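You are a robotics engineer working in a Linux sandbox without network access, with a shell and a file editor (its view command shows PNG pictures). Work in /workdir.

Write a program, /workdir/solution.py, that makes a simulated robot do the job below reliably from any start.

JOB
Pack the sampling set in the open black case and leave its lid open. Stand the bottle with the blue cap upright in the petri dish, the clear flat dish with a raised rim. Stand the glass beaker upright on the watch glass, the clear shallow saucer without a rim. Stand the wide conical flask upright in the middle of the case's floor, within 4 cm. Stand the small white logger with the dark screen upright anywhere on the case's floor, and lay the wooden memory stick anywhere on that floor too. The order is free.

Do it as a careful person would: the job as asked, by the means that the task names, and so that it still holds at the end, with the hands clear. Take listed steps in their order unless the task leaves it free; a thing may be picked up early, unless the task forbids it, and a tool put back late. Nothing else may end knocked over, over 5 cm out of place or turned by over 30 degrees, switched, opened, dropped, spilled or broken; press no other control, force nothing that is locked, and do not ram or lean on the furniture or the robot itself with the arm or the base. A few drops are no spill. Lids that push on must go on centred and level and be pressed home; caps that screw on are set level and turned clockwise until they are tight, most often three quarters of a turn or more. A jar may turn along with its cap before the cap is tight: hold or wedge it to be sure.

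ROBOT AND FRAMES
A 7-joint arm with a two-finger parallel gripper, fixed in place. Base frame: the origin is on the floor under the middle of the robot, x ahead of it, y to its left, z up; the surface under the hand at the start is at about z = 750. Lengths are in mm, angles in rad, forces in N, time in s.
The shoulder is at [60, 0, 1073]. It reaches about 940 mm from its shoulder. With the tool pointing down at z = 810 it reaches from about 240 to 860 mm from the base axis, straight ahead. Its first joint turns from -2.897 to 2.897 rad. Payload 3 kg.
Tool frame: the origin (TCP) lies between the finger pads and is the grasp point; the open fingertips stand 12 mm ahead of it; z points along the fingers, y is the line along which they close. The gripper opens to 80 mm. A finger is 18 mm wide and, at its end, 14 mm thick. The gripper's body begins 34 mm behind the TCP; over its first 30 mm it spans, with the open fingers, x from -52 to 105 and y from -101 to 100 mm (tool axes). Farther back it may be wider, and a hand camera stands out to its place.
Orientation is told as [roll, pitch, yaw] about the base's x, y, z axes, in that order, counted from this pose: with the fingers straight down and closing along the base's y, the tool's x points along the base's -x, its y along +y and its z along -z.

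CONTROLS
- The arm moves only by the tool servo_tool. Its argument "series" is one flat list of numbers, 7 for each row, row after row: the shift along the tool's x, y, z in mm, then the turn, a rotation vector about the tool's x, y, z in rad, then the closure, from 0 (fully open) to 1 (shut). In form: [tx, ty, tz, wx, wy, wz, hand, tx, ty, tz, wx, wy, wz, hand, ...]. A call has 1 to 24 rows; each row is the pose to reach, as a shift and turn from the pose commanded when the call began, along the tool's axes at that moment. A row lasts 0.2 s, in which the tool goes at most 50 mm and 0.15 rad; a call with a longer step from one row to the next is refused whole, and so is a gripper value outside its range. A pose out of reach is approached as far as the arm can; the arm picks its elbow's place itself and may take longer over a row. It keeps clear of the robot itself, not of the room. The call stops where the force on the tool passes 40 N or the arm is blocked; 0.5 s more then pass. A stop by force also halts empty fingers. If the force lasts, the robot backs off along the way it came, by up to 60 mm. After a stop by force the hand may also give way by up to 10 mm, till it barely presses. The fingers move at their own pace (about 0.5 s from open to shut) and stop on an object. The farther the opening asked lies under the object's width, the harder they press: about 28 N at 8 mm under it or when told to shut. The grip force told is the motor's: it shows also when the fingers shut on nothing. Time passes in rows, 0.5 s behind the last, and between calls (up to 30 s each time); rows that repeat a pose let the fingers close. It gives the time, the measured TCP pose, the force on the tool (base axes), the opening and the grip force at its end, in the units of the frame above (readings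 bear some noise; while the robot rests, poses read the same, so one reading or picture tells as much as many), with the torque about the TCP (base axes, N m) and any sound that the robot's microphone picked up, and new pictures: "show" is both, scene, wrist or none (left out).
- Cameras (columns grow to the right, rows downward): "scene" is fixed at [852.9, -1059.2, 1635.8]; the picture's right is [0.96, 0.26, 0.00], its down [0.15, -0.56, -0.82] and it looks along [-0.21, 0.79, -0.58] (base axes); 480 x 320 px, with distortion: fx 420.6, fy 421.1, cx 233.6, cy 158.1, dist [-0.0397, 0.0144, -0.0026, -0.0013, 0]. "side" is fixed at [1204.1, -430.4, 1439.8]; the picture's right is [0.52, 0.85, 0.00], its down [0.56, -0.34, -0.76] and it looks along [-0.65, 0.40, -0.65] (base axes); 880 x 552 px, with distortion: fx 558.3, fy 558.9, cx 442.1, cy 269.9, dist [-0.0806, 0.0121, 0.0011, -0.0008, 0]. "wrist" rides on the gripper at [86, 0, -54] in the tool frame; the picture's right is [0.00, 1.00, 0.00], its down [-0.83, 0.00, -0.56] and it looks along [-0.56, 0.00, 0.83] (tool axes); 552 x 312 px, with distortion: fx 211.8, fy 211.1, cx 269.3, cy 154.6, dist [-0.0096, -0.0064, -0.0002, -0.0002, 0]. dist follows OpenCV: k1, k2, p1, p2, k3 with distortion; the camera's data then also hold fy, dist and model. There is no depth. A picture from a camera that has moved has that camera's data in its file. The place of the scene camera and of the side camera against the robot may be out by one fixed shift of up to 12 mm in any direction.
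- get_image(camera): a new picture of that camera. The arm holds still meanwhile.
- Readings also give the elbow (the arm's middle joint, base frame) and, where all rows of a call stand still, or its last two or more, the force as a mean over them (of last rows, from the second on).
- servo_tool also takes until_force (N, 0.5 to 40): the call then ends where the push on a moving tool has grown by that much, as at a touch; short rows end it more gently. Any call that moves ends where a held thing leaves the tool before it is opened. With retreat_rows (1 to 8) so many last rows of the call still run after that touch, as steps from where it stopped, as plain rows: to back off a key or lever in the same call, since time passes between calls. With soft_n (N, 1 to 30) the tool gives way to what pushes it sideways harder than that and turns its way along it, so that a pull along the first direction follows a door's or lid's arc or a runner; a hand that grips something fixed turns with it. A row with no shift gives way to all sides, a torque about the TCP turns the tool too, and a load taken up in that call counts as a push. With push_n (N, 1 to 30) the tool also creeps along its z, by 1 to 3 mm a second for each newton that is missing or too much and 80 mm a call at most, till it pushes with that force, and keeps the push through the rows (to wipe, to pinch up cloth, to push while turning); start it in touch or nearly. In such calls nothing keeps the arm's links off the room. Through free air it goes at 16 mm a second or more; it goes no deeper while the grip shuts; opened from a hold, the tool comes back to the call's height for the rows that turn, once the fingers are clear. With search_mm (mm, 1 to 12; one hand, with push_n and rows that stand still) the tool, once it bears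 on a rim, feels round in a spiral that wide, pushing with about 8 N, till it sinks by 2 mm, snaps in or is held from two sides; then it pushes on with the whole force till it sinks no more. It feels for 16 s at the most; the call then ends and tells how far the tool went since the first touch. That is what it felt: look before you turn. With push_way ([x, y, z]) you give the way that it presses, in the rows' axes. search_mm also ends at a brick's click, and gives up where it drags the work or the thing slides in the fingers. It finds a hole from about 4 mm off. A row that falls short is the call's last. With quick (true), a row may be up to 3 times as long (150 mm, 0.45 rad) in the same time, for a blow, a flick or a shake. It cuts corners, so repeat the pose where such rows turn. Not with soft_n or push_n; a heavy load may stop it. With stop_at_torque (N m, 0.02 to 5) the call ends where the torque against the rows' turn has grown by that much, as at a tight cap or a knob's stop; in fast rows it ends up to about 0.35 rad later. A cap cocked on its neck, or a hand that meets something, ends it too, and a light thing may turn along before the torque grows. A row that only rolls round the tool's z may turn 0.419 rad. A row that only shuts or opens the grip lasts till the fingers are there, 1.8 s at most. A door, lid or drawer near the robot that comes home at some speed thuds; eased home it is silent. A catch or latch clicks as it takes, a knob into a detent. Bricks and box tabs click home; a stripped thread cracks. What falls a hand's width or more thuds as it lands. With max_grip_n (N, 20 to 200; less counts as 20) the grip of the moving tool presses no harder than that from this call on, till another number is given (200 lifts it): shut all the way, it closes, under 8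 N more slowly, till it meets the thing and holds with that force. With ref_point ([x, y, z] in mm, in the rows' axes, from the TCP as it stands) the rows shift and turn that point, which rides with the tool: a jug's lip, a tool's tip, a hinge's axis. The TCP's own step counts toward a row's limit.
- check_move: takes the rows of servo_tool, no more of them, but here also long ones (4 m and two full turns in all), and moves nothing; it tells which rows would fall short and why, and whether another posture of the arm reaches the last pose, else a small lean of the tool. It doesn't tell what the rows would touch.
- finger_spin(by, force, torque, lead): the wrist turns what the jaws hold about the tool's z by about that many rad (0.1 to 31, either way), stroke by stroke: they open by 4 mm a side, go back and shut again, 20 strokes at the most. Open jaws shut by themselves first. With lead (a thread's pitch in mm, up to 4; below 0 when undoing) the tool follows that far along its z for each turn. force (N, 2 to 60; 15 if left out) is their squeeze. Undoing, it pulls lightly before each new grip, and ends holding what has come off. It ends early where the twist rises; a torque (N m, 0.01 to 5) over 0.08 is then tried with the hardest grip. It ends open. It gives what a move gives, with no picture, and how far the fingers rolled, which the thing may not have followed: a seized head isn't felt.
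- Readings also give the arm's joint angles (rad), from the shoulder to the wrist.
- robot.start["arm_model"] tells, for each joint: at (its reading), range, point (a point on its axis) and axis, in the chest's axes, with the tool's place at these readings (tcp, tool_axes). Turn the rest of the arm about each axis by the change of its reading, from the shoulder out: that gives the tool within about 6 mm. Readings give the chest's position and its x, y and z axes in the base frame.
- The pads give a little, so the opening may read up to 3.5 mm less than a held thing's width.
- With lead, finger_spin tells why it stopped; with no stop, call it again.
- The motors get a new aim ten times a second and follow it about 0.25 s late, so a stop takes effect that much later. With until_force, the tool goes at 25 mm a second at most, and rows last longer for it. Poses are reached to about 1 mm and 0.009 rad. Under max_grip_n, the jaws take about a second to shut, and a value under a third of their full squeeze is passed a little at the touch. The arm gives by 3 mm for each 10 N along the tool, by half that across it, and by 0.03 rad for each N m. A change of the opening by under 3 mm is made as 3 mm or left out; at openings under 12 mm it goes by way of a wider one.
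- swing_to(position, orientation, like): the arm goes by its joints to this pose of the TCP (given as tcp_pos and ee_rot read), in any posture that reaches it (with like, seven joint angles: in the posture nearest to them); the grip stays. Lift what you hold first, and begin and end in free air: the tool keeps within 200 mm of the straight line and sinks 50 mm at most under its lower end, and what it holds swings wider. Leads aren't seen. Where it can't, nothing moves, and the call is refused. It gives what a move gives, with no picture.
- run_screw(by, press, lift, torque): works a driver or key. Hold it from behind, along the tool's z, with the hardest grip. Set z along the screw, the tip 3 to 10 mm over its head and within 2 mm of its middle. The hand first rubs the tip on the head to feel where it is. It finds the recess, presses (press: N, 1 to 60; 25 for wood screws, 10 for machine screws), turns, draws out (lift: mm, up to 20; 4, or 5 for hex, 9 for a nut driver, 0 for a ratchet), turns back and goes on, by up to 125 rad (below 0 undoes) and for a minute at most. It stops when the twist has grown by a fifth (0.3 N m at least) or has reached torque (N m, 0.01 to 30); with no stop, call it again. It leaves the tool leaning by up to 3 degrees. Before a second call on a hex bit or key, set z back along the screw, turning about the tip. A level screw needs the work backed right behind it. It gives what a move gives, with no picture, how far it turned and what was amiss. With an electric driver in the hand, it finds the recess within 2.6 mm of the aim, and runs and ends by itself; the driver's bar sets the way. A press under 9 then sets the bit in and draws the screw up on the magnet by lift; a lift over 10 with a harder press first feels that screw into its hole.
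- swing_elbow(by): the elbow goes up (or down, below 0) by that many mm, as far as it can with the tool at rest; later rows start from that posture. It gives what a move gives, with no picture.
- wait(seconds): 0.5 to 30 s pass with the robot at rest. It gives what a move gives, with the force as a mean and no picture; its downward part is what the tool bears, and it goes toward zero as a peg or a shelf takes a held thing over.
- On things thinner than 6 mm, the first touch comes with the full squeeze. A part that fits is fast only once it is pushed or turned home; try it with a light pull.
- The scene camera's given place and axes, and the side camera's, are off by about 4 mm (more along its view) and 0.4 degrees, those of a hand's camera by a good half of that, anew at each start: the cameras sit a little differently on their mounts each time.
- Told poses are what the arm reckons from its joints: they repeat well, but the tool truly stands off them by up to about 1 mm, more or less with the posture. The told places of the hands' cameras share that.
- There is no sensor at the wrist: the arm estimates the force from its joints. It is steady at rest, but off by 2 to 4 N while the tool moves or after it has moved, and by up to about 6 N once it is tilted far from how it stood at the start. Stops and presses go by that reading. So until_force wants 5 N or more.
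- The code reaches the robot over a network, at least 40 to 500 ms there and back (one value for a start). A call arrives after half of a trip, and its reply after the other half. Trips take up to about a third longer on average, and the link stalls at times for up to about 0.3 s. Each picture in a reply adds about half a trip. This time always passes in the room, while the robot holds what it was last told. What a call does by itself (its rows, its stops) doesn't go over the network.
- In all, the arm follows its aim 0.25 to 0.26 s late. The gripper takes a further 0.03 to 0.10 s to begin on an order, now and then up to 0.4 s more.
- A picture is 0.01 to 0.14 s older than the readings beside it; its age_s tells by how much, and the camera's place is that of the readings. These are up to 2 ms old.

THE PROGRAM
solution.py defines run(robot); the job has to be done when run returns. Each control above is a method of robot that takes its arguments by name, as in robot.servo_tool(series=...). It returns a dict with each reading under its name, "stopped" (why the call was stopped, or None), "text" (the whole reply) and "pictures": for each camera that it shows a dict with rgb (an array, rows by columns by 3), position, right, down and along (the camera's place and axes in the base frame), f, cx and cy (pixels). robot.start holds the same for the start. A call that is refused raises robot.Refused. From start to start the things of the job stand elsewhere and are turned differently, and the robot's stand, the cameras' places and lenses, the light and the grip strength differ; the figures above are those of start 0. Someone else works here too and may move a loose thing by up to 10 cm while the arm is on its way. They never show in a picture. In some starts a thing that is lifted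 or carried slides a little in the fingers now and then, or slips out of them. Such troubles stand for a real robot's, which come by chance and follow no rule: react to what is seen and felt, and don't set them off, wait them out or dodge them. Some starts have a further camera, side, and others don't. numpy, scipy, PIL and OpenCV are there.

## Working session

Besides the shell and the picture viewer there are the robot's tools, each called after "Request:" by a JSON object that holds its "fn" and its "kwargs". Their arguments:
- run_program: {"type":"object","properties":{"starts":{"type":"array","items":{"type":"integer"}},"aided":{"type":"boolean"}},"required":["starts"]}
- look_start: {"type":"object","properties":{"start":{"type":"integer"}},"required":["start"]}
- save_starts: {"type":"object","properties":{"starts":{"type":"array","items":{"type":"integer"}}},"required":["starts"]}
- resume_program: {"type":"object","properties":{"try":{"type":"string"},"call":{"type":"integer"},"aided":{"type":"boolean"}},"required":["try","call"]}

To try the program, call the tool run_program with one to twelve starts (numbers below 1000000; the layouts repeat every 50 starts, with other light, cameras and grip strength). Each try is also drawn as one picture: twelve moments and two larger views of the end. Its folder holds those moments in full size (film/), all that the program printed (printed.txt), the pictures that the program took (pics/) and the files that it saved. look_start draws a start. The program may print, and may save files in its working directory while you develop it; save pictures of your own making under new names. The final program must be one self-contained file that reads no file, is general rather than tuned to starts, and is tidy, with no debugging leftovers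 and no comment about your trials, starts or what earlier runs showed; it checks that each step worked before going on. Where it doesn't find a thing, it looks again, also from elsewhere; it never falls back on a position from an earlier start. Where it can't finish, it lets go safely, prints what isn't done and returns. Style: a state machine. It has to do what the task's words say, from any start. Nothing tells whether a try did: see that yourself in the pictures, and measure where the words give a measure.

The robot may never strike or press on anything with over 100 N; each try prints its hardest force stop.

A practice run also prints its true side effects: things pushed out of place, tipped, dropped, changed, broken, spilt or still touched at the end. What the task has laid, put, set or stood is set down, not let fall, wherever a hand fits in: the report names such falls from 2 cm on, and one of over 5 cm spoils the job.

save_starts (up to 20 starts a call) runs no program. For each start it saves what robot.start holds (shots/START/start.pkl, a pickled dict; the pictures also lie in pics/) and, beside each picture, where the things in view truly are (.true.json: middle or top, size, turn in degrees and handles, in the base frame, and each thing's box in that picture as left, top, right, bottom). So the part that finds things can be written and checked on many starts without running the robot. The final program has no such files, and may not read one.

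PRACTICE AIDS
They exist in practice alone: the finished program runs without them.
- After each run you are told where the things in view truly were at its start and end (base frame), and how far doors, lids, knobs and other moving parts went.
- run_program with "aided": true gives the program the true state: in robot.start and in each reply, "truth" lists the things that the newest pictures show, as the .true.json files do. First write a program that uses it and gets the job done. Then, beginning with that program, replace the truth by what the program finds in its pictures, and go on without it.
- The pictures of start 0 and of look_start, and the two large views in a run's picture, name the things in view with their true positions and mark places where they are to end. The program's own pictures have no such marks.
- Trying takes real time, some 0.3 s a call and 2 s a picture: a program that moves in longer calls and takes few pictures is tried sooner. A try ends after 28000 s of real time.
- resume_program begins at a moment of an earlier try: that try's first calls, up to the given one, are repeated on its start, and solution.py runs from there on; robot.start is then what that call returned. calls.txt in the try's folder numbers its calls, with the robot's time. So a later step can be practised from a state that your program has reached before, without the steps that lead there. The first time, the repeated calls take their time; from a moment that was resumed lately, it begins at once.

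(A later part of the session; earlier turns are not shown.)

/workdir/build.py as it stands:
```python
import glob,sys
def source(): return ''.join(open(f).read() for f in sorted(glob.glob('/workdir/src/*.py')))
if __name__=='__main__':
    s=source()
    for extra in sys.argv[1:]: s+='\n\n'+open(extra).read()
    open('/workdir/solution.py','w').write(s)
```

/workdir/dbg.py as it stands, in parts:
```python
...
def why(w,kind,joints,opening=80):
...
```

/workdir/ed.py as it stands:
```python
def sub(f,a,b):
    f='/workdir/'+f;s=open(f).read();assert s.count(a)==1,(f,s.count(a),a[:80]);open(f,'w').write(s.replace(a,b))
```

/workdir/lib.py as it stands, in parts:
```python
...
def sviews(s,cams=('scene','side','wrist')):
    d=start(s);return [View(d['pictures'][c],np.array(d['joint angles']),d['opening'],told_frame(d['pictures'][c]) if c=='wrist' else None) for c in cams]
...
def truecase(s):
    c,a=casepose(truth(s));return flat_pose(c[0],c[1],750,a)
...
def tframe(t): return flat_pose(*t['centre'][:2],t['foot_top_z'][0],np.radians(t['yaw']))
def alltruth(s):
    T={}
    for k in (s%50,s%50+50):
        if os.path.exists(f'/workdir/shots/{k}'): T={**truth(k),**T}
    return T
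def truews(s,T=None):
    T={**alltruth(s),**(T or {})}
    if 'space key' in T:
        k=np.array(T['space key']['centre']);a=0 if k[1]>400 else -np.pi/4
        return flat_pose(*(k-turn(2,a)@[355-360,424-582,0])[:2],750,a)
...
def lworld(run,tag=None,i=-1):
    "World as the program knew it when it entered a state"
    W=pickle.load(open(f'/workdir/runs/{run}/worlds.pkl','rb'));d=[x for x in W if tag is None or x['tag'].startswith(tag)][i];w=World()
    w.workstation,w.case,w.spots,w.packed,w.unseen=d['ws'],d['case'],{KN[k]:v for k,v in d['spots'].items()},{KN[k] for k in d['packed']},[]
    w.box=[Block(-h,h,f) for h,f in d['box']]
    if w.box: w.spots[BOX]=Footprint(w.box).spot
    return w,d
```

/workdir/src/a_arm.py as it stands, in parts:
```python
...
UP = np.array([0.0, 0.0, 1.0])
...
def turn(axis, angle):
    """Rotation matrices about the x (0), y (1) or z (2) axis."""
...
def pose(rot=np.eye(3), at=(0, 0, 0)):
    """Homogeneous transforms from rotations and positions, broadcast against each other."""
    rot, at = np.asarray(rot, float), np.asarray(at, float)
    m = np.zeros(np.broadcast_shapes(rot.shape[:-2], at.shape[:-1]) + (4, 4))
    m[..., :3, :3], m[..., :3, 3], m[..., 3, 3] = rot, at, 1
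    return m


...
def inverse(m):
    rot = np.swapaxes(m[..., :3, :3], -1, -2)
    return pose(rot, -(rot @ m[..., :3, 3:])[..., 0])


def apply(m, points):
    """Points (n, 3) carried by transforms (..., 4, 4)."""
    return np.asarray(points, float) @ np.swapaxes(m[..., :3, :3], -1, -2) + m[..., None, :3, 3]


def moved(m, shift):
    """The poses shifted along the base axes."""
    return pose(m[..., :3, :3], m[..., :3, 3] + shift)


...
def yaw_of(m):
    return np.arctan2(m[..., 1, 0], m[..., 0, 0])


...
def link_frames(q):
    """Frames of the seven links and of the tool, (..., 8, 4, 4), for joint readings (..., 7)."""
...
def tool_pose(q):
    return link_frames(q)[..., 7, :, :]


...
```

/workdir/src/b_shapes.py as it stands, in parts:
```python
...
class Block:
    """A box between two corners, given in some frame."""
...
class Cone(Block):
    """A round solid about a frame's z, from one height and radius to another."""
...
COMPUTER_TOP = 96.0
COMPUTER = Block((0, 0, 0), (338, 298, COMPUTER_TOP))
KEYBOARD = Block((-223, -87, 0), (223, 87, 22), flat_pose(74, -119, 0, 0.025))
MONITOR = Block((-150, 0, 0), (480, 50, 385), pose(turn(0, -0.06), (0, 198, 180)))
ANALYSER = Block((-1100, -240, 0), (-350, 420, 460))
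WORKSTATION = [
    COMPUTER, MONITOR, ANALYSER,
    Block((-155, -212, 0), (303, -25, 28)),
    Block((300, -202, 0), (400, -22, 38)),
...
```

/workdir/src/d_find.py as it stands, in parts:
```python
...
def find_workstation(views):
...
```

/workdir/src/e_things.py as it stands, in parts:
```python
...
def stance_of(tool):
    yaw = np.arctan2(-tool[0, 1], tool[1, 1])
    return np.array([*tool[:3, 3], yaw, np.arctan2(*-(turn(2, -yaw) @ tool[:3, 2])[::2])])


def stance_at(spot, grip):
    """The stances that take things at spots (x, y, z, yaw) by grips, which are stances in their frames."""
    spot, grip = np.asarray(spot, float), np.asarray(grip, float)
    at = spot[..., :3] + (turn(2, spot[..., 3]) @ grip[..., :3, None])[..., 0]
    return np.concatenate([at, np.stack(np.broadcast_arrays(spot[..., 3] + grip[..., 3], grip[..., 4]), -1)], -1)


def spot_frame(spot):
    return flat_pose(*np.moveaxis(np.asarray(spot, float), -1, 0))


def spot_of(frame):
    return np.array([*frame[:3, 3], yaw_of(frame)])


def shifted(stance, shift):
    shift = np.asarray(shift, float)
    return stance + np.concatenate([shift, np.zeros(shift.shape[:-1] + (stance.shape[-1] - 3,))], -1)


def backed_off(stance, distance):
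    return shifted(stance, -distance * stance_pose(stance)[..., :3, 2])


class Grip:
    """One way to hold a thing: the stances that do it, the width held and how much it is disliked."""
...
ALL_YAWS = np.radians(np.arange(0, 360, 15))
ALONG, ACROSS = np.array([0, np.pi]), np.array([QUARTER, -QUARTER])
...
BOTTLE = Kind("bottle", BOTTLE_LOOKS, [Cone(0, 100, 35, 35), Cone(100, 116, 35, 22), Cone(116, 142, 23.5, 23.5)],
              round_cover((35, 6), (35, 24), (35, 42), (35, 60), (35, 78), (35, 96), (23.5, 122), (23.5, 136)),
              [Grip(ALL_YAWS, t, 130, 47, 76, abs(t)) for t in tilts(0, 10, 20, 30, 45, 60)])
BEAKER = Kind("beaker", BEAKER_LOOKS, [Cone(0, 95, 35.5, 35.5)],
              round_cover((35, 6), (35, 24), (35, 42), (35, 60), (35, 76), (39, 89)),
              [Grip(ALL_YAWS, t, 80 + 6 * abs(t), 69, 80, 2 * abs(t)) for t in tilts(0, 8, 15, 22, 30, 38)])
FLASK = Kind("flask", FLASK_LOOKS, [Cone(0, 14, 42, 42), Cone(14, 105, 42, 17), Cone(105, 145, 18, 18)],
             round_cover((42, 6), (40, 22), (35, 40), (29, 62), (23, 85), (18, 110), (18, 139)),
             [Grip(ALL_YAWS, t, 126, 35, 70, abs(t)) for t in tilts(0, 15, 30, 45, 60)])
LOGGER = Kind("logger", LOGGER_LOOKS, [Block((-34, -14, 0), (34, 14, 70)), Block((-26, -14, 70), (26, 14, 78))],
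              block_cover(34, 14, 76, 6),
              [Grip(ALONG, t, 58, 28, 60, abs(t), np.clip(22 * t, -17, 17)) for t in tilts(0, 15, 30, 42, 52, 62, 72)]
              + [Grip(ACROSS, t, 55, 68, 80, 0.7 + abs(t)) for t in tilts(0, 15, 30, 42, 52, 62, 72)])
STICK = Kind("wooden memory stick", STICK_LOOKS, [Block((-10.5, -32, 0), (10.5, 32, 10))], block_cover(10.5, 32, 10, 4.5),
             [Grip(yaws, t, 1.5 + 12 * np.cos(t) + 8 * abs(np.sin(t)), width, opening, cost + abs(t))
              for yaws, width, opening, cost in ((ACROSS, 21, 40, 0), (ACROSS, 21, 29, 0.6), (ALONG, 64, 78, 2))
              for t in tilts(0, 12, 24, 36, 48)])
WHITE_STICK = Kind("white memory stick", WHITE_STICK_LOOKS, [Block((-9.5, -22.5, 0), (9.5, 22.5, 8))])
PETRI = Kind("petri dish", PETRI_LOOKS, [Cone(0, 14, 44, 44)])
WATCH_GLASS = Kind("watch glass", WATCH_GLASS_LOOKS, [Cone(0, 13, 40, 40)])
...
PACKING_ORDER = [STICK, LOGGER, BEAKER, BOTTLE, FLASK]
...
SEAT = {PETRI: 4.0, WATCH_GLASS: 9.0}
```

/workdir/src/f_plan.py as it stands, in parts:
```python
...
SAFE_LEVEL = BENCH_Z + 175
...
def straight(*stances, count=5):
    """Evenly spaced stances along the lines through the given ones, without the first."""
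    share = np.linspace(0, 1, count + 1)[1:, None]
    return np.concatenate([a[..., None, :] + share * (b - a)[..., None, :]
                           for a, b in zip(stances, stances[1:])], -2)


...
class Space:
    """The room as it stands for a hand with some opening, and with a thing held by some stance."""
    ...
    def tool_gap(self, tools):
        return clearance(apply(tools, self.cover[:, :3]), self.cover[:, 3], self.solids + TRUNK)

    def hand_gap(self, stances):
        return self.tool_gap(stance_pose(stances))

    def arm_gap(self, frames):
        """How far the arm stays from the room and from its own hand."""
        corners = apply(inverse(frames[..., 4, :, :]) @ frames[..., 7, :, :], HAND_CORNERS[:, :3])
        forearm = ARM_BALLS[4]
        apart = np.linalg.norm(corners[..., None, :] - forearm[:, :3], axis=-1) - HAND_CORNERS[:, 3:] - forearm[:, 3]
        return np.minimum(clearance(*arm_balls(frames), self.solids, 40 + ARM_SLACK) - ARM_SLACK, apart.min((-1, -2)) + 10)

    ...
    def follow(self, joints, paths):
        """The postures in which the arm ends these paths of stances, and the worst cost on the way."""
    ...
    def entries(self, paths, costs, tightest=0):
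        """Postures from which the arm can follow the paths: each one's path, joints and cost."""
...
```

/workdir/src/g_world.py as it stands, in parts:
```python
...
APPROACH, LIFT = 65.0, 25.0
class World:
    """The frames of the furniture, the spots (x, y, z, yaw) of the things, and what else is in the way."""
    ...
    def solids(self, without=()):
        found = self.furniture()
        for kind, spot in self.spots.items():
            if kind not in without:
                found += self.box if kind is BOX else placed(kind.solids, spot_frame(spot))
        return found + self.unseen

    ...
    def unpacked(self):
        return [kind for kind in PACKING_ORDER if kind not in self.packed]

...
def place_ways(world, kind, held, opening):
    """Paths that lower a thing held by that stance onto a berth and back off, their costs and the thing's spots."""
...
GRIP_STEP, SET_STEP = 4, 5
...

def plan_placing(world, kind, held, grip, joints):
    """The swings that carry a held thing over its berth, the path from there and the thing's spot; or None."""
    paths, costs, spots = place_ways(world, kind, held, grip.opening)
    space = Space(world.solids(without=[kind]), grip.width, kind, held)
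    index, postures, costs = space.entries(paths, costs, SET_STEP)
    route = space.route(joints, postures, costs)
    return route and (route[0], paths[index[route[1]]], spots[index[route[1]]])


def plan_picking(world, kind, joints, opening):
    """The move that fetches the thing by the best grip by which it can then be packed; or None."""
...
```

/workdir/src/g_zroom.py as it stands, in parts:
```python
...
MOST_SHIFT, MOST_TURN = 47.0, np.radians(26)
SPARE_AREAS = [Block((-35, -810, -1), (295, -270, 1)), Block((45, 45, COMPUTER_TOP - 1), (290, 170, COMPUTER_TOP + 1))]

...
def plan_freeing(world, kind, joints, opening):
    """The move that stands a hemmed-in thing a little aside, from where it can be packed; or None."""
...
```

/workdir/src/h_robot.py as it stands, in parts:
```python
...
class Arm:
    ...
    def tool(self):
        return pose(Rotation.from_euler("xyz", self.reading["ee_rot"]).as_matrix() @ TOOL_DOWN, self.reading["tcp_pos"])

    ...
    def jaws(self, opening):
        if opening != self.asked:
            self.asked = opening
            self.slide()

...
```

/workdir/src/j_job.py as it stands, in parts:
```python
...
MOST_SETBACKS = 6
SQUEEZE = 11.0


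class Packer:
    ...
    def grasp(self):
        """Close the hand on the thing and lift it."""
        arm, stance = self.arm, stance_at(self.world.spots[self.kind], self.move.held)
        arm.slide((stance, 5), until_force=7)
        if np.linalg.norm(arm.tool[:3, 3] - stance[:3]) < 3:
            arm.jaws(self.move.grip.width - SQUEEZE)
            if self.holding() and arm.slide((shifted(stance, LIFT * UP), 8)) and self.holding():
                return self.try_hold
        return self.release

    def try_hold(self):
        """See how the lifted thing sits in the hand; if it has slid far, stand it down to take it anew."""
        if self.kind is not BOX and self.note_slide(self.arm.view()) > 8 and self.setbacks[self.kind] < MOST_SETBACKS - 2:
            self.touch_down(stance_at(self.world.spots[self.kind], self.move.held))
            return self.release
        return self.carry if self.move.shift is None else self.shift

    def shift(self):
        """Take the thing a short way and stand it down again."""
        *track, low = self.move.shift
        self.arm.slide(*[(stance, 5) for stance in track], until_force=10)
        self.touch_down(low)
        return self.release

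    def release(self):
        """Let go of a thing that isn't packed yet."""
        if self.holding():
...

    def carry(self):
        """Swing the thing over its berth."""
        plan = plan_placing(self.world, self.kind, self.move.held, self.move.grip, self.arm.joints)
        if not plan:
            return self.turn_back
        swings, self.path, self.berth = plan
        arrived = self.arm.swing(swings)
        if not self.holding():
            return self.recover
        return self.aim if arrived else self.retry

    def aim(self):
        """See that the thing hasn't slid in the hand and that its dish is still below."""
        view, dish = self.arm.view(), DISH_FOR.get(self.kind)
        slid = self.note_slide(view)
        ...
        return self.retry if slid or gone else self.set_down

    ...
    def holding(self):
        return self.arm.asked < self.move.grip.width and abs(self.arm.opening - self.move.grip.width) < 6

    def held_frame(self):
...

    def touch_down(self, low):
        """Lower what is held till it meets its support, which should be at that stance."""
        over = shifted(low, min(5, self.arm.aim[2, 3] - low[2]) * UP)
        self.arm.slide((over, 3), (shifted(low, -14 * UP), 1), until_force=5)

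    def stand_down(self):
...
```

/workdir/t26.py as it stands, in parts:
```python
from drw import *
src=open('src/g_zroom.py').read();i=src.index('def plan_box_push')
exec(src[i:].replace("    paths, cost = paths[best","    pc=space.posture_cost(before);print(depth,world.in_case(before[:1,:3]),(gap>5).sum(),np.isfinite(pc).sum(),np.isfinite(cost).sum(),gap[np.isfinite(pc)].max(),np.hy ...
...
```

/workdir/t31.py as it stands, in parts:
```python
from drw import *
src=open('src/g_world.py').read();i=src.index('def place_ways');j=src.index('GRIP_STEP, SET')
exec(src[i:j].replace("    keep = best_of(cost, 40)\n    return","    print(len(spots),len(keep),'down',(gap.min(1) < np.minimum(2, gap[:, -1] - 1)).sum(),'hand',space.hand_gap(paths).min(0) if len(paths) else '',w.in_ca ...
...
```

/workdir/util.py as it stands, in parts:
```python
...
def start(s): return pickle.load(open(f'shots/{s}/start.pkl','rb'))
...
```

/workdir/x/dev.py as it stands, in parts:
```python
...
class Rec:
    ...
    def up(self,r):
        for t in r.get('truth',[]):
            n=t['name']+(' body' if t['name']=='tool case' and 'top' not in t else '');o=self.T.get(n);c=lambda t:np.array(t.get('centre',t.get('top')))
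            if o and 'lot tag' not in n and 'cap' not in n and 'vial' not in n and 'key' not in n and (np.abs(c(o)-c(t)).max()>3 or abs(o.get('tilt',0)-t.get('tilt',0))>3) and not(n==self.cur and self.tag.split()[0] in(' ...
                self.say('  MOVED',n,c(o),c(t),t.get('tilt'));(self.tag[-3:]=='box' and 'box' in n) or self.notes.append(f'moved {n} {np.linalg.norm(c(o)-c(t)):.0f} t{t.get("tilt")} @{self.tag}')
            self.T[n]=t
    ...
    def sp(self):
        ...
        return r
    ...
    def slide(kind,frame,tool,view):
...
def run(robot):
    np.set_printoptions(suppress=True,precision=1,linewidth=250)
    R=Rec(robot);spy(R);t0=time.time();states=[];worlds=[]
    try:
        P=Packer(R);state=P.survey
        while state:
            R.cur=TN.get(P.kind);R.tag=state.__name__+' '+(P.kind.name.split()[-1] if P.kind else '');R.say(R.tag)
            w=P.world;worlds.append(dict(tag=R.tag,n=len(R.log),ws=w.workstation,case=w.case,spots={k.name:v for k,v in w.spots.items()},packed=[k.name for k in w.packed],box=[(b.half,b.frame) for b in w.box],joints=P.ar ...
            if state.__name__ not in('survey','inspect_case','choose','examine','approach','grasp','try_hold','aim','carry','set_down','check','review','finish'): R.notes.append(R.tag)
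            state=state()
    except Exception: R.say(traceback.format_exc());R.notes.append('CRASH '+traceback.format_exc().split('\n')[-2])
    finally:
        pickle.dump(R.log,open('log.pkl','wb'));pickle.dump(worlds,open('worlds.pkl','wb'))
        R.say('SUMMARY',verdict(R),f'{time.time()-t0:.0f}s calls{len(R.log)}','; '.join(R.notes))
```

```bash
cd /workdir && cat ed.py && python - <<'E'
from ed import sub
sub('src/b_shapes.py','MONITOR = Block((-150, 0, 0), (480, 50, 385), pose(turn(0, -0.06), (0, 198, 180)))','''MONITOR = Block((-150, 0, 0), (480, 62, 385), pose(turn(0, -0.06), (0, 186, 180)))
MONITOR_FOOT = [Cone(COMPUTER_TOP, 107, r, r, pose(at=(182 + x, 195, 0))) for x, r in ((-45, 82), (0, 101), (45, 82))]
LOT_TAG = Block((120, 68, COMPUTER_TOP), (210, 195, 107))''')
sub('src/b_shapes.py','    COMPUTER, MONITOR, ANALYSER,\n','    COMPUTER, MONITOR, *MONITOR_FOOT, LOT_TAG, ANALYSER,\n')
sub('src/g_zroom.py','Block((45, 45, COMPUTER_TOP - 1), (290, 170, COMPUTER_TOP + 1))]','Block((35, 35, COMPUTER_TOP - 1), (300, 170, COMPUTER_TOP + 1))]')
sub('src/e_things.py','Grip(ALL_YAWS, t, 80 + 6 * abs(t), 69','Grip(ALL_YAWS, t, 71 + 20 * abs(t), 69')
sub('src/e_things.py','Grip(ALL_YAWS, t, 126, 35','Grip(ALL_YAWS, t, 121 + 6 * abs(t), 35')
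sub('src/e_things.py','Grip(ALONG, t, 58, 28','Grip(ALONG, t, 52 + 5 * abs(t), 28')
sub('src/g_world.py','''def plan_placing(''','''def plan_hoist(world, kind, move, joints):
    """The stance up to which a held thing can rise straight, as far as the level at which it travels."""
    stance, space = stance_of(tool_pose(joints)), Space(world.solids(without=[kind]), move.grip.width, kind, move.held)
    rises = np.linspace(0, max(SAFE_LEVEL - stance[2] + move.held[2], 0), 11)
    paths = shifted(stance, np.minimum.outer(rises, rises)[..., None] * UP)
    gaps, costs = space.hand_gap(paths).min(1), space.follow(joints, paths)[1]
    free = (gaps >= min(gaps[0] - 1, 12)) & (costs <= costs[0] + 0.4) & np.isfinite(costs)
    return paths[np.flatnonzero(free).max(initial=0), -1]


def plan_placing(''')
sub('src/j_job.py','SQUEEZE = 11.0\n','FIRM_SQUEEZE, LIGHT_SQUEEZE = 11.0, 1.5\n')
sub('src/j_job.py','''        """Close the hand on the thing and lift it."""
''','''        """Seat the thing in the hand and lift it with an eased grip, which won't flick it away should it slip."""
''')
sub('src/j_job.py','''            arm.jaws(self.move.grip.width - SQUEEZE)
''','''            arm.jaws(self.move.grip.width - FIRM_SQUEEZE)
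            arm.jaws(max(arm.opening - LIGHT_SQUEEZE, 0))
''')
sub('src/j_job.py','''            self.touch_down(stance_at(self.world.spots[self.kind], self.move.held))
            return self.release
        return self.carry if self.move.shift is None else self.shift
''','''            self.touch_down(self.world.spots[self.kind][2] + self.move.held[2])
            return self.release
        return self.hoist if self.move.shift is None else self.shift
''')
sub('src/j_job.py','''        """Take the thing a short way and stand it down again."""
        *track, low = self.move.shift
        self.arm.slide(*[(stance, 5) for stance in track], until_force=10)
        self.touch_down(low)
        return self.release
''','''        """Take the thing a short way and stand it down again, or back where it was if that is blocked."""
        (*track, low), lifted = self.move.shift, self.arm.stance
        self.arm.slide(*[(stance, 5) for stance in track], until_force=10)
        if not self.touch_down(low[2]) and self.holding():
            self.arm.slide((lifted, 5))
            self.touch_down(lifted[2] - LIFT)
        return self.release if self.holding() else self.recover
''')
sub('src/j_job.py','''    def carry(self):
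''','''    def hoist(self):
        """Raise the thing gently from among its neighbours."""
        self.arm.slide((plan_hoist(self.world, self.kind, self.move, self.arm.joints), 8))
        return self.carry if self.holding() else self.recover

    def carry(self):
''')
sub('src/j_job.py','''        self.touch_down(low)
        if not self.holding():
            return self.recover
        if arm.tool[2, 3] > low[2] + 8 and not self.world.returning:
''','''        down = self.touch_down(low[2])
        if not self.holding():
            return self.recover
        if not down and not self.world.returning:
''')
sub('src/j_job.py','''        return self.arm.asked < self.move.grip.width and abs(self.arm.opening - self.move.grip.width) < 6
''','''        arm = self.arm
        return arm.asked < arm.opening and arm.reading["finger_force"] > 5 and abs(arm.opening - self.move.grip.width) < 6
''')
sub('src/j_job.py','''    def touch_down(self, low):
        """Lower what is held till it meets its support, which should be at that stance."""
        over = shifted(low, min(5, self.arm.aim[2, 3] - low[2]) * UP)
        self.arm.slide((over, 3), (shifted(low, -14 * UP), 1), until_force=5)
''','''    def touch_down(self, level):
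        """Lower what is held till it meets its support; true if the hand is then as low as that level."""
        arm, height = self.arm, self.arm.aim[2, 3] - level
        arm.slide((moved(arm.aim, min(5 - height, 0) * UP), 3), (moved(arm.aim, -(height + 14) * UP), 1), until_force=5)
        return arm.tool[2, 3] < level + 8
''')
sub('x/dev.py',"'try_hold','aim','shift'))","'try_hold','hoist','aim','shift'))")
sub('x/dev.py',"'try_hold','aim','carry',","'try_hold','hoist','aim','carry',")
E
cat > t36.py <<'E'
"offline: plan the whole job for each layout; python t36.py first last [step]"
from lib import *
import glob
N={'water bottle':BOTTLE,'lab beaker':BEAKER,'conical flask':FLASK,'room logger':LOGGER,'wooden memory stick':STICK,'petri dish':PETRI,'watch glass':WATCH_GLASS,'white memory stick':WHITE_STICK}
def layout(L):
    for r in sorted(os.listdir('runs'),reverse=True):
        if r[:3]>='012' and int(r.split('start')[1])%50==L and os.path.exists(f'runs/{r}/worlds.pkl'):
            try:
                w,d=lworld(r,'choose',0)
                if all(k in w.spots for k in [*PACKING_ORDER,*SEAT]): return w,d['joints'],r
            except IndexError: pass
    T=alltruth(L);w=World();w.unseen=[];w.case=truecase(L);w.workstation=truews(L)
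    for n,k in N.items():
        if n in T: w.spots[k]=spot_of(tframe(T[n]))
    for k,x in((PETRI,-90),(WATCH_GLASS,90)): w.spots[k]=np.append(apply(w.case,[(x,68,4)])[0],0)
    if BEAKER in w.spots: w.spots[BEAKER][3]+=np.pi
    return w,np.array(start(L)['joint angles']),'truth'
def job(L):
    w,q,src=layout(L);out=f'{L} {src[:3]}';t0=time.time()
    if w.workstation is None: return out+' no ws'
    for _ in range(9):
        for k in w.unpacked():
            if k not in w.spots: w.packed.add(k);out+=f' {k.name[:3]} unseen';continue
            m=plan_picking(w,k,q,80) or plan_freeing(w,k,q,80)
            if m: break
        else: break
        if m.shift is not None: w.spots[k][:2]=m.shift[-1][:2]-(stance_at(w.spots[k],m.held)-np.append(w.spots[k],0))[:2];out+=f' FREE {k.name[:3]}';continue
        s=stance_at(w.spots[k],m.held);sp=Space([],80);q=sp.follow(m.swings[-1],straight(backed_off(s,APPROACH),s,shifted(s,LIFT*UP))[None])[0][0]
        top=plan_hoist(w,k,m,q);q=sp.follow(q,straight(shifted(s,LIFT*UP),top)[None])[0][0]
        p=plan_placing(w,k,m.held,m.grip,q);out+=f' {k.name[:3]}{m.grip.width}/{np.degrees(m.held[4]):.0f}^{top[2]-s[2]:.0f}'
        if not p: out+='NOPLACE';w.packed.add(k);continue
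        q=sp.follow(p[0][-1],p[1][None])[0][0];w.spots[k]=p[2];w.packed.add(k)
    return out+''.join(' FAIL '+k.name for k in w.unpacked())+f' {time.time()-t0:.0f}s'
if __name__=='__main__':
    for L in ([int(x) for x in sys.argv[1].split(',')] if len(sys.argv)==2 else range(*map(int,sys.argv[1:]))): print(job(L),flush=True)
E
export OMP_NUM_THREADS=1 OPENBLAS_NUM_THREADS=1; (timeout 560 python t36.py 0 50 2 > /tmp/a.txt 2>&1 & timeout 560 python t36.py 1 50 2 > /tmp/b.txt 2>&1; wait); sort -n /tmp/a.txt /tmp/b.txt
```

```text
def sub(f,a,b):
    f='/workdir/'+f;s=open(f).read();assert s.count(a)==1,(f,s.count(a),a[:80]);open(f,'w').write(s.replace(a,b))
0 tru woo21/0^79 log28/30^79 bea69/-22^175 bot47/-20^175 fla35/0^175 9s
1 013 woo21/-12^79 log28/-30^79 bea69/38^175 FREE bot bot47/45^115 fla35/30^175 16s
2 tru woo21/-12^79 log68/52^79 bea69/38^175 bot47/60^70 fla35/15^175 22s
3 tru no ws
4 tru no ws
5 015 log28/-30^79 bea69/38^175 bot47/-20^175 fla35/15^175 FAIL wooden memory stick 9s
6 014 woo64/-24^79NOPLACE log28/30^79 bea69/-15^175 bot47/-10^175 fla35/15^175 16s
7 tru no ws
8 015 woo21/-12^79 log68/-30^79 bea69/-15^175 bot47/-20^175 fla35/15^175 9s
9 tru woo21/0^79 log68/-42^79 bea69/-15^175 bot47/-20^175 fla35/0^175 9s
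10 015 woo21/0^79 log28/0^79 bea69/-15^175 bot47/-20^175 fla35/0^175 8s
11 014 woo21/-12^79 log28/15^79 bea69/-30^175 bot47/45^175 fla35/15^175 11s
12 013 woo21/12^79 log28/52^79NOPLACE bea69/-15^175 bot47/-10^175 fla35/0^175 22s
13 tru no ws
14 tru no ws
15 tru no ws
16 014 woo21/0^79 log28/-15^79 bea69/-15^175 bot47/-30^175 fla35/0^175 8s
17 013 woo64/12^79 log28/30^79 bea69/38^175 bot47/-20^85 fla35/-15^175 15s
18 013 woo21/0^79 log68/-42^79 bea69/-22^175 bot47/-20^175 fla35/0^175 10s
19 014 woo21/-24^79 log28/42^79 bea69/-22^175 bot47/45^175 fla35/30^175 14s
20 013 woo21/0^79 log28/42^79NOPLACE bea69/-15^175 bot47/-20^175 fla35/0^175 21s
21 013 woo21/0^79 log28/-30^79 bea69/-15^175 bot47/-10^175 fla35/45^175 11s
22 013 woo21/0^79 log68/52^79 bea69/-15^175 bot47/-20^175 fla35/15^175 9s
23 015 woo21/0^79 log68/-52^79 bea69/-22^175 bot47/-20^175 fla35/15^175 8s
24 015 woo21/0^79 log28/52^79 bea69/-15^175 bot47/-20^175 fla35/0^175 8s
25 014 woo21/-24^79 log68/-52^79 bea69/38^175 bot47/-20^175 fla35/-15^175 12s
26 tru woo21/0^79 log68/30^79NOPLACE bea69/-15^130 bot47/-30^175 fla35/0^175 15s
27 015 woo21/12^79 log68/-42^79 bea69/-15^175 bot47/-20^175 fla35/0^175 9s
28 013 woo21/0^79 log68/-42^79 bea69/-15^175 bot47/-10^175 fla35/0^175 10s
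29 014 woo21/12^79 log68/-15^79 bea69/38^175 bot47/-30^175 fla35/15^175 9s
30 015 woo21/0^79 log28/52^79NOPLACE bea69/-15^175 bot47/-20^175 fla35/0^175 16s
31 015 woo21/0^79 log28/0^79 bea69/-15^175 bot47/-20^175 fla35/0^175 8s
32 015 woo21/0^79 log28/0^79 bea69/-15^175 bot47/-30^175 fla35/15^175 8s
33 015 woo21/-12^79 log28/-30^79 bea69/38^100 bot47/-30^175 fla35/15^175 13s
34 015 woo21/0^79 log28/0^79 bea69/-15^175 bot47/-20^175 fla35/0^175 8s
35 014 woo21/0^74 log68/62^79NOPLACE bea69/-22^175 bot47/45^175 fla35/-15^175 19s
36 tru woo21/12^79 log28/-15^79 bea69/38^85 bot47/60^25 fla35/30^175 10s
37 tru no ws
38 tru woo21/0^74 log68/52^79 bea69/-15^175 bot47/-20^175 fla35/0^175 9s
39 tru woo21/-12^79 log28/15^52 bea69/-15^175 bot47/-20^175 fla35/0^175 8s
40 tru no ws
41 014 woo21/-12^79 log28/-15^79 bea69/-15^175 bot47/-20^175 fla35/-45^175 11s
42 tru woo21/-12^79 log28/30^79 bea69/-15^175 bot47/-20^175 fla35/0^175 8s
43 tru no ws
44 tru no ws
45 tru no ws
46 014 woo21/0^79 log68/52^79 bea69/-22^175 bot47/45^175 fla35/0^175 14s
47 014 woo64/12^79 log28/42^79NOPLACE bea69/-15^175 bot47/-30^175 fla35/0^175 19s
48 tru no ws
49 015 log28/30^79 bea69/-30^175 bot47/45^175 fla35/15^175 FAIL wooden memory stick 8s
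```

```bash
cd /workdir && cat > t37.py <<'E'
from t36 import *
from dbg import why
for L in (5,49,6,17,47):
    w,q,src=layout(L);I=inverse(w.workstation);a=yaw_of(w.workstation)
    S=spot_frame(w.spots[STICK]);W=spot_frame(w.spots[WHITE_STICK])
    print(L,src,'stick',(I@S)[:2,3],np.degrees(yaw_of(I@S)).round(),'white in stick frame',(inverse(S)@W)[:2,3],np.degrees(yaw_of(inverse(S)@W)).round(),'base in ws',I[:2,3],'logger',apply(I,[w.spots[LOGGER][:3]])[0,:2])
    if L in(5,49): why(w,STICK,q)
E
python t37.py
```

```text
5 015_start305 stick [29.58 95.73] 13.0 white in stick frame [ 24.06 -15.11] 7.0 base in ws [-366.95 -583.51] logger [259.01  61.28]
49 015_start349 stick [26.34 96.99] 13.0 white in stick frame [ 23.58 -14.44] 7.0 base in ws [-322.2  -680.03] logger [268.56  49.33]
6 014_start206 stick [235.2   29.44] 177.0 white in stick frame [172.12 -51.07] -157.0 base in ws [-413.5  -524.19] logger [308.19  33.53]
17 013_start117 stick [40.99 41.98] -128.0 white in stick frame [-43.44 -17.83] 148.0 base in ws [-371.08 -580.92] logger [294.03  39.08]
47 014_start247 stick [37.87 54.07] -108.0 white in stick frame [-40.68  16.57] 129.0 base in ws [-350.16 -685.05] logger [251.2   19.73]
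```

```bash
cd /workdir && cat > t38.py <<'E'
from t36 import *
for L in (12,20,30,35,47,26):
    w,q,src=layout(L);k=LOGGER
    m=plan_picking(w,k,q,80);s=stance_at(w.spots[k],m.held);sp=Space(w.solids(without=[k]),m.grip.width,k,m.held)
    q=sp.follow(m.swings[-1],straight(backed_off(s,APPROACH),s,shifted(s,LIFT*UP))[None])[0][0];print(L,m.grip.width,np.degrees(m.held[4]).round())
    for rise in (25,50,79):
        q2=sp.follow(q,straight(shifted(s,LIFT*UP),shifted(s,rise*UP))[None])[0][0];F=link_frames(q2[None]);t0=time.time()
        p=plan_placing(w,k,m.held,m.grip,q2)
        print('  ',rise,q2,'arm',sp.arm_gap(F).round(),'hand',sp.tool_gap(F[:,7]).round(),p and len(p[0]),f'{time.time()-t0:.0f}s')
E
python t38.py
```

```text
12 28 42.0
   25 [ 1.17  1.29 -0.51  0.67 -0.09  0.72 -2.2 ] arm [40.] hand [25.] 4 0s
   50 [ 1.17  1.24 -0.51  0.69 -0.09  0.74 -2.22] arm [40.] hand [40.] 4 0s
   79 [ 1.17  1.21 -0.51  0.68 -0.09  0.78 -2.24] arm [40.] hand [40.] 3 0s
20 28 30.0
   25 [ 0.95  1.15  0.    0.75 -0.44  0.88 -2.21] arm [40.] hand [25.] 4 0s
   50 [ 0.95  1.13  0.01  0.74 -0.44  0.91 -2.23] arm [40.] hand [40.] 4 0s
   79 [ 0.95  1.1   0.02  0.7  -0.43  0.96 -2.25] arm [40.] hand [40.] 3 0s
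30 28 52.0
   25 [ 0.85  1.19  0.05  0.78 -1.04  0.64 -1.79] arm [40.] hand [24.] 4 0s
   50 [ 0.85  1.14  0.06  0.81 -1.03  0.66 -1.81] arm [40.] hand [40.] 3 0s
   79 [ 0.84  1.1   0.08  0.82 -1.01  0.68 -1.85] arm [40.] hand [40.] 3 0s
35 68 52.0
   25 [ 0.94  1.22  0.06  0.74 -1.02  0.62 -1.84] arm [40.] hand [16.] 4 0s
   50 [ 0.93  1.17  0.08  0.77 -1.01  0.64 -1.87] arm [40.] hand [40.] 4 0s
   79 [ 0.93  1.13  0.09  0.78 -1.    0.66 -1.9 ] arm [40.] hand [40.] 3 0s
47 28 42.0
   25 [ 0.99  1.15  0.01  0.8  -0.78  0.84 -1.84] arm [40.] hand [24.] 4 0s
   50 [ 0.99  1.11  0.02  0.81 -0.77  0.86 -1.86] arm [40.] hand [40.] 4 0s
   79 [ 0.99  1.08  0.03  0.8  -0.75  0.9  -1.89] arm [40.] hand [40.] 3 0s
26 68 -30.0
   25 [-0.04  0.95  0.01  1.15 -0.28  0.55  0.48] arm [40.] hand [24.] 4 0s
   50 [-0.04  0.91  0.02  1.15 -0.27  0.59  0.47] arm [40.] hand [40.] 3 1s
   79 [-0.04  0.88  0.02  1.14 -0.27  0.63  0.46] arm [40.] hand [40.] 4 0s
```

```bash
cd /workdir && cat > t38.py <<'E'
from t36 import *
for L in (12,20,30,35,47,26):
    w,q,src=layout(L)
    for k in (STICK,LOGGER):
        m=plan_picking(w,k,q,80);s=stance_at(w.spots[k],m.held);sp=Space(w.solids(without=[k]),m.grip.width,k,m.held)
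        q=sp.follow(m.swings[-1],straight(backed_off(s,APPROACH),s,shifted(s,LIFT*UP))[None])[0][0]
        if k is STICK: p=plan_placing(w,k,m.held,m.grip,q);q=sp.follow(p[0][-1],p[1][None])[0][0];w.spots[k]=p[2];w.packed.add(k)
    print(L,m.grip.width,np.degrees(m.held[4]).round())
    paths,costs,spots=place_ways(w,k,m.held,m.grip.opening);idx,post,c=sp.entries(paths,costs,SET_STEP);print('  goals',len(c),post[:3],c[:3])
    for rise in (25,79):
        q2=sp.follow(q,straight(shifted(s,LIFT*UP),shifted(s,rise*UP))[None])[0][0];F=link_frames(q2[None]);t0=time.time()
        p=plan_placing(w,k,m.held,m.grip,q2)
        print('  ',rise,q2,'arm',sp.arm_gap(F).round(),'hand',sp.tool_gap(F[:,7]).round(),p and len(p[0]),f'{time.time()-t0:.0f}s')
E
python t38.py
```

```text
12 28 52.0
  goals 9 [[ 0.85  0.81  0.    1.43 -0.82  1.44 -0.81]
 [ 0.84  0.38 -0.1   2.17 -2.04  0.46 -0.66]
 [ 0.19  0.44  0.58  2.2  -2.08  0.66 -0.81]] [4.31 4.32 4.36]
   25 [ 0.96  1.17  0.04  0.82 -1.06  0.67 -1.74] arm [40.] hand [24.] 3 0s
   79 [ 0.95  1.08  0.07  0.85 -1.03  0.71 -1.8 ] arm [40.] hand [40.] 2 0s
20 28 42.0
  goals 40 [[ 0.59  0.37 -0.05  2.17 -1.52  0.46 -1.  ]
 [ 0.61  0.4  -0.    2.12 -1.27  0.67 -0.99]
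 [-0.01  0.44  0.6   2.17 -1.67  0.67 -1.01]] [2.28 2.29 2.32]
   25 [ 0.94  1.03  0.02  1.01 -0.82  0.66 -1.89] arm [40.] hand [24.] 4 0s
   79 [ 0.93  0.96  0.05  1.02 -0.79  0.72 -1.95] arm [40.] hand [40.] 3 0s
30 28 52.0
  goals 40 [[ 0.48  0.51  0.    1.92 -0.63  1.45 -0.51]
 [ 0.49  0.46  0.    2.03 -0.81  1.31 -0.6 ]
 [ 1.1   0.63 -0.68  1.95 -0.31  1.3  -0.74]] [1.18 1.21 1.25]
   25 [ 0.85  1.19  0.05  0.78 -1.04  0.64 -1.79] arm [40.] hand [24.] 4 0s
   79 [ 0.84  1.1   0.08  0.82 -1.01  0.68 -1.85] arm [40.] hand [40.] 3 0s
35 68 62.0
  goals 40 [[ 1.32  0.91 -1.03  1.86 -2.15  0.11 -0.03]
 [ 0.57  0.57 -0.02  1.93 -1.72  0.83 -0.73]
 [ 1.11  0.66 -0.71  1.96 -2.02  0.36 -0.38]] [1.88 1.97 1.99]
   25 [ 1.21  1.24 -0.55  0.86 -0.73  0.39 -1.66] arm [39.] hand [16.] 4 0s
   79 [ 1.21  1.14 -0.52  0.92 -0.72  0.41 -1.73] arm [40.] hand [40.] 3 0s
47 28 42.0
  goals 40 [[ 0.27  0.57 -0.    1.76  0.39  1.46  0.42]
 [ 0.26  0.51 -0.    1.88  0.54  1.33  0.55]
 [ 0.32  0.63  0.    1.66  0.25  1.56  0.29]] [1.07 1.12 1.13]
   25 [ 0.99  1.15  0.01  0.8  -0.78  0.84 -1.84] arm [40.] hand [24.] 4 0s
   79 [ 0.99  1.08  0.03  0.8  -0.75  0.9  -1.89] arm [40.] hand [40.] 3 0s
26 68 30.0
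  goals 40 [[-0.83  0.44 -0.01  1.99  0.63  0.97  0.87]
 [-0.83  0.47 -0.01  1.93  0.62  0.99  0.89]
 [-0.74  0.31 -0.03  2.23  0.94  0.64  1.12]] [0.98 1.02 1.03]
   25 [-0.34  1.03  0.5   1.11 -0.84  0.67 -2.43] arm [40.] hand [24.] 4 0s
   79 [-0.35  0.96  0.54  1.1  -0.81  0.75 -2.47] arm [40.] hand [40.] 4 0s
```

```bash
cd /workdir && python - <<'E'
from ed import sub
sub('t36.py','top=plan_hoist(w,k,m,q);','top=np.append(plan_hoist(w,k,m,q)[:3],s[3:]);')
sub('t36.py','''    return w,np.array(start(L)['joint angles']),'truth\'''','''    if w.workstation is None:
        V=sviews(L);w.workstation=find_workstation(V)[0]
    return w,np.array(start(L)['joint angles']),'truth\'''')
sub('src/e_things.py','''             [Grip(yaws, t, 1.5 + 12 * np.cos(t) + 8 * abs(np.sin(t)), width, opening, cost + abs(t))
              for yaws, width, opening, cost in ((ACROSS, 21, 40, 0), (ACROSS, 21, 29, 0.6), (ALONG, 64, 78, 2))
''','''             [Grip(yaws, t, 1.5 + 12 * np.cos(t) + 8 * abs(np.sin(t)), width, opening, cost + abs(t), back)
              for yaws, width, opening, cost, back in (
                  (ACROSS, 21, 40, 0, 0), (ACROSS, 21, 29, 0.6, 0), (ACROSS, 21, 29, 1, 20), (ACROSS, 21, 29, 1, -20),
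                  (ALONG, 64, 78, 3, 0))
''')
E
export OMP_NUM_THREADS=1 OPENBLAS_NUM_THREADS=1; (timeout 560 python t36.py 5,49,6,17,47,12,20,26,30,35 > /tmp/a.txt 2>&1 & timeout 560 python t36.py 3,4,7,13,14,15,37,40,43,44,45,48 > /tmp/b.txt 2>&1; wait); sort -n /tmp/a.txt /tmp/b.txt
```

```text
3 tru woo21/0^79 log28/15^79 bea69/-15^175 bot47/-20^175 fla35/0^175 8s
4 tru woo21/0^79 log28/-15^47 bea69/-15^175 bot47/-20^175 fla35/0^175 8s
5 015 woo21/-24^79 log28/-30^79 bea69/38^175 bot47/-20^175 fla35/15^175 9s
6 014 woo21/36^79 log28/30^79 bea69/-15^175 bot47/-10^175 fla35/-15^175 9s
7 tru woo21/0^79 log68/15^57 bea69/-15^175 bot47/-20^175 fla35/30^175 8s
12 013 woo21/12^79 log28/52^79 bea69/-15^175 bot47/-10^175 fla35/0^175 12s
13 tru woo21/-12^79 log28/42^79 bea69/-15^175 bot47/-20^175 fla35/0^175 8s
14 tru woo21/0^79 log28/-42^79 bea69/-15^175 bot47/-20^175 fla35/-15^175 9s
15 tru woo21/-12^79 log68/62^79 bea69/-15^175 bot47/-20^175 fla35/0^175 9s
17 013 woo21/-12^79 log28/-30^79 bea69/38^175 bot47/-20^85 fla35/-15^175 12s
20 013 woo21/0^79 log28/42^79 bea69/-15^175 bot47/-20^175 fla35/0^175 12s
26 tru woo21/0^79 log68/30^79 bea69/-15^175 bot47/-30^175 fla35/0^175 9s
30 015 woo21/0^79 log28/52^79 bea69/-15^175 bot47/-20^175 fla35/0^175 8s
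35 014 woo21/0^74 log68/62^79 bea69/-22^175 bot47/45^175 fla35/-15^175 10s
37 tru woo21/-24^79 log68/-42^79 bea69/-15^175 bot47/-20^175 fla35/0^175 8s
40 tru woo21/12^79 log68/-30^79 bea69/-15^175 bot47/-20^175 fla35/0^175 8s
43 tru woo21/12^79 log28/42^79 bea69/-22^130 bot47/45^175 fla35/30^175 11s
44 tru woo21/0^79 log28/30^79 bea69/-15^175 bot47/-20^175 fla35/0^175 8s
45 tru woo21/-12^79 log28/42^79 bea69/-22^130 bot47/45^175 fla35/15^175 13s
47 014 woo21/-12^52 log28/42^79 bea69/-15^175 bot47/-30^175 fla35/0^175 9s
48 tru log28/62^79 woo64/-24^79 bea69/-15^175 bot47/-20^175 fla35/0^175 9s
49 015 woo21/-24^79 log28/30^79 bea69/-30^175 bot47/45^175 fla35/15^175 9s
```

```bash
cd /workdir && python build.py x/dev.py
```

```text
(no output)
```

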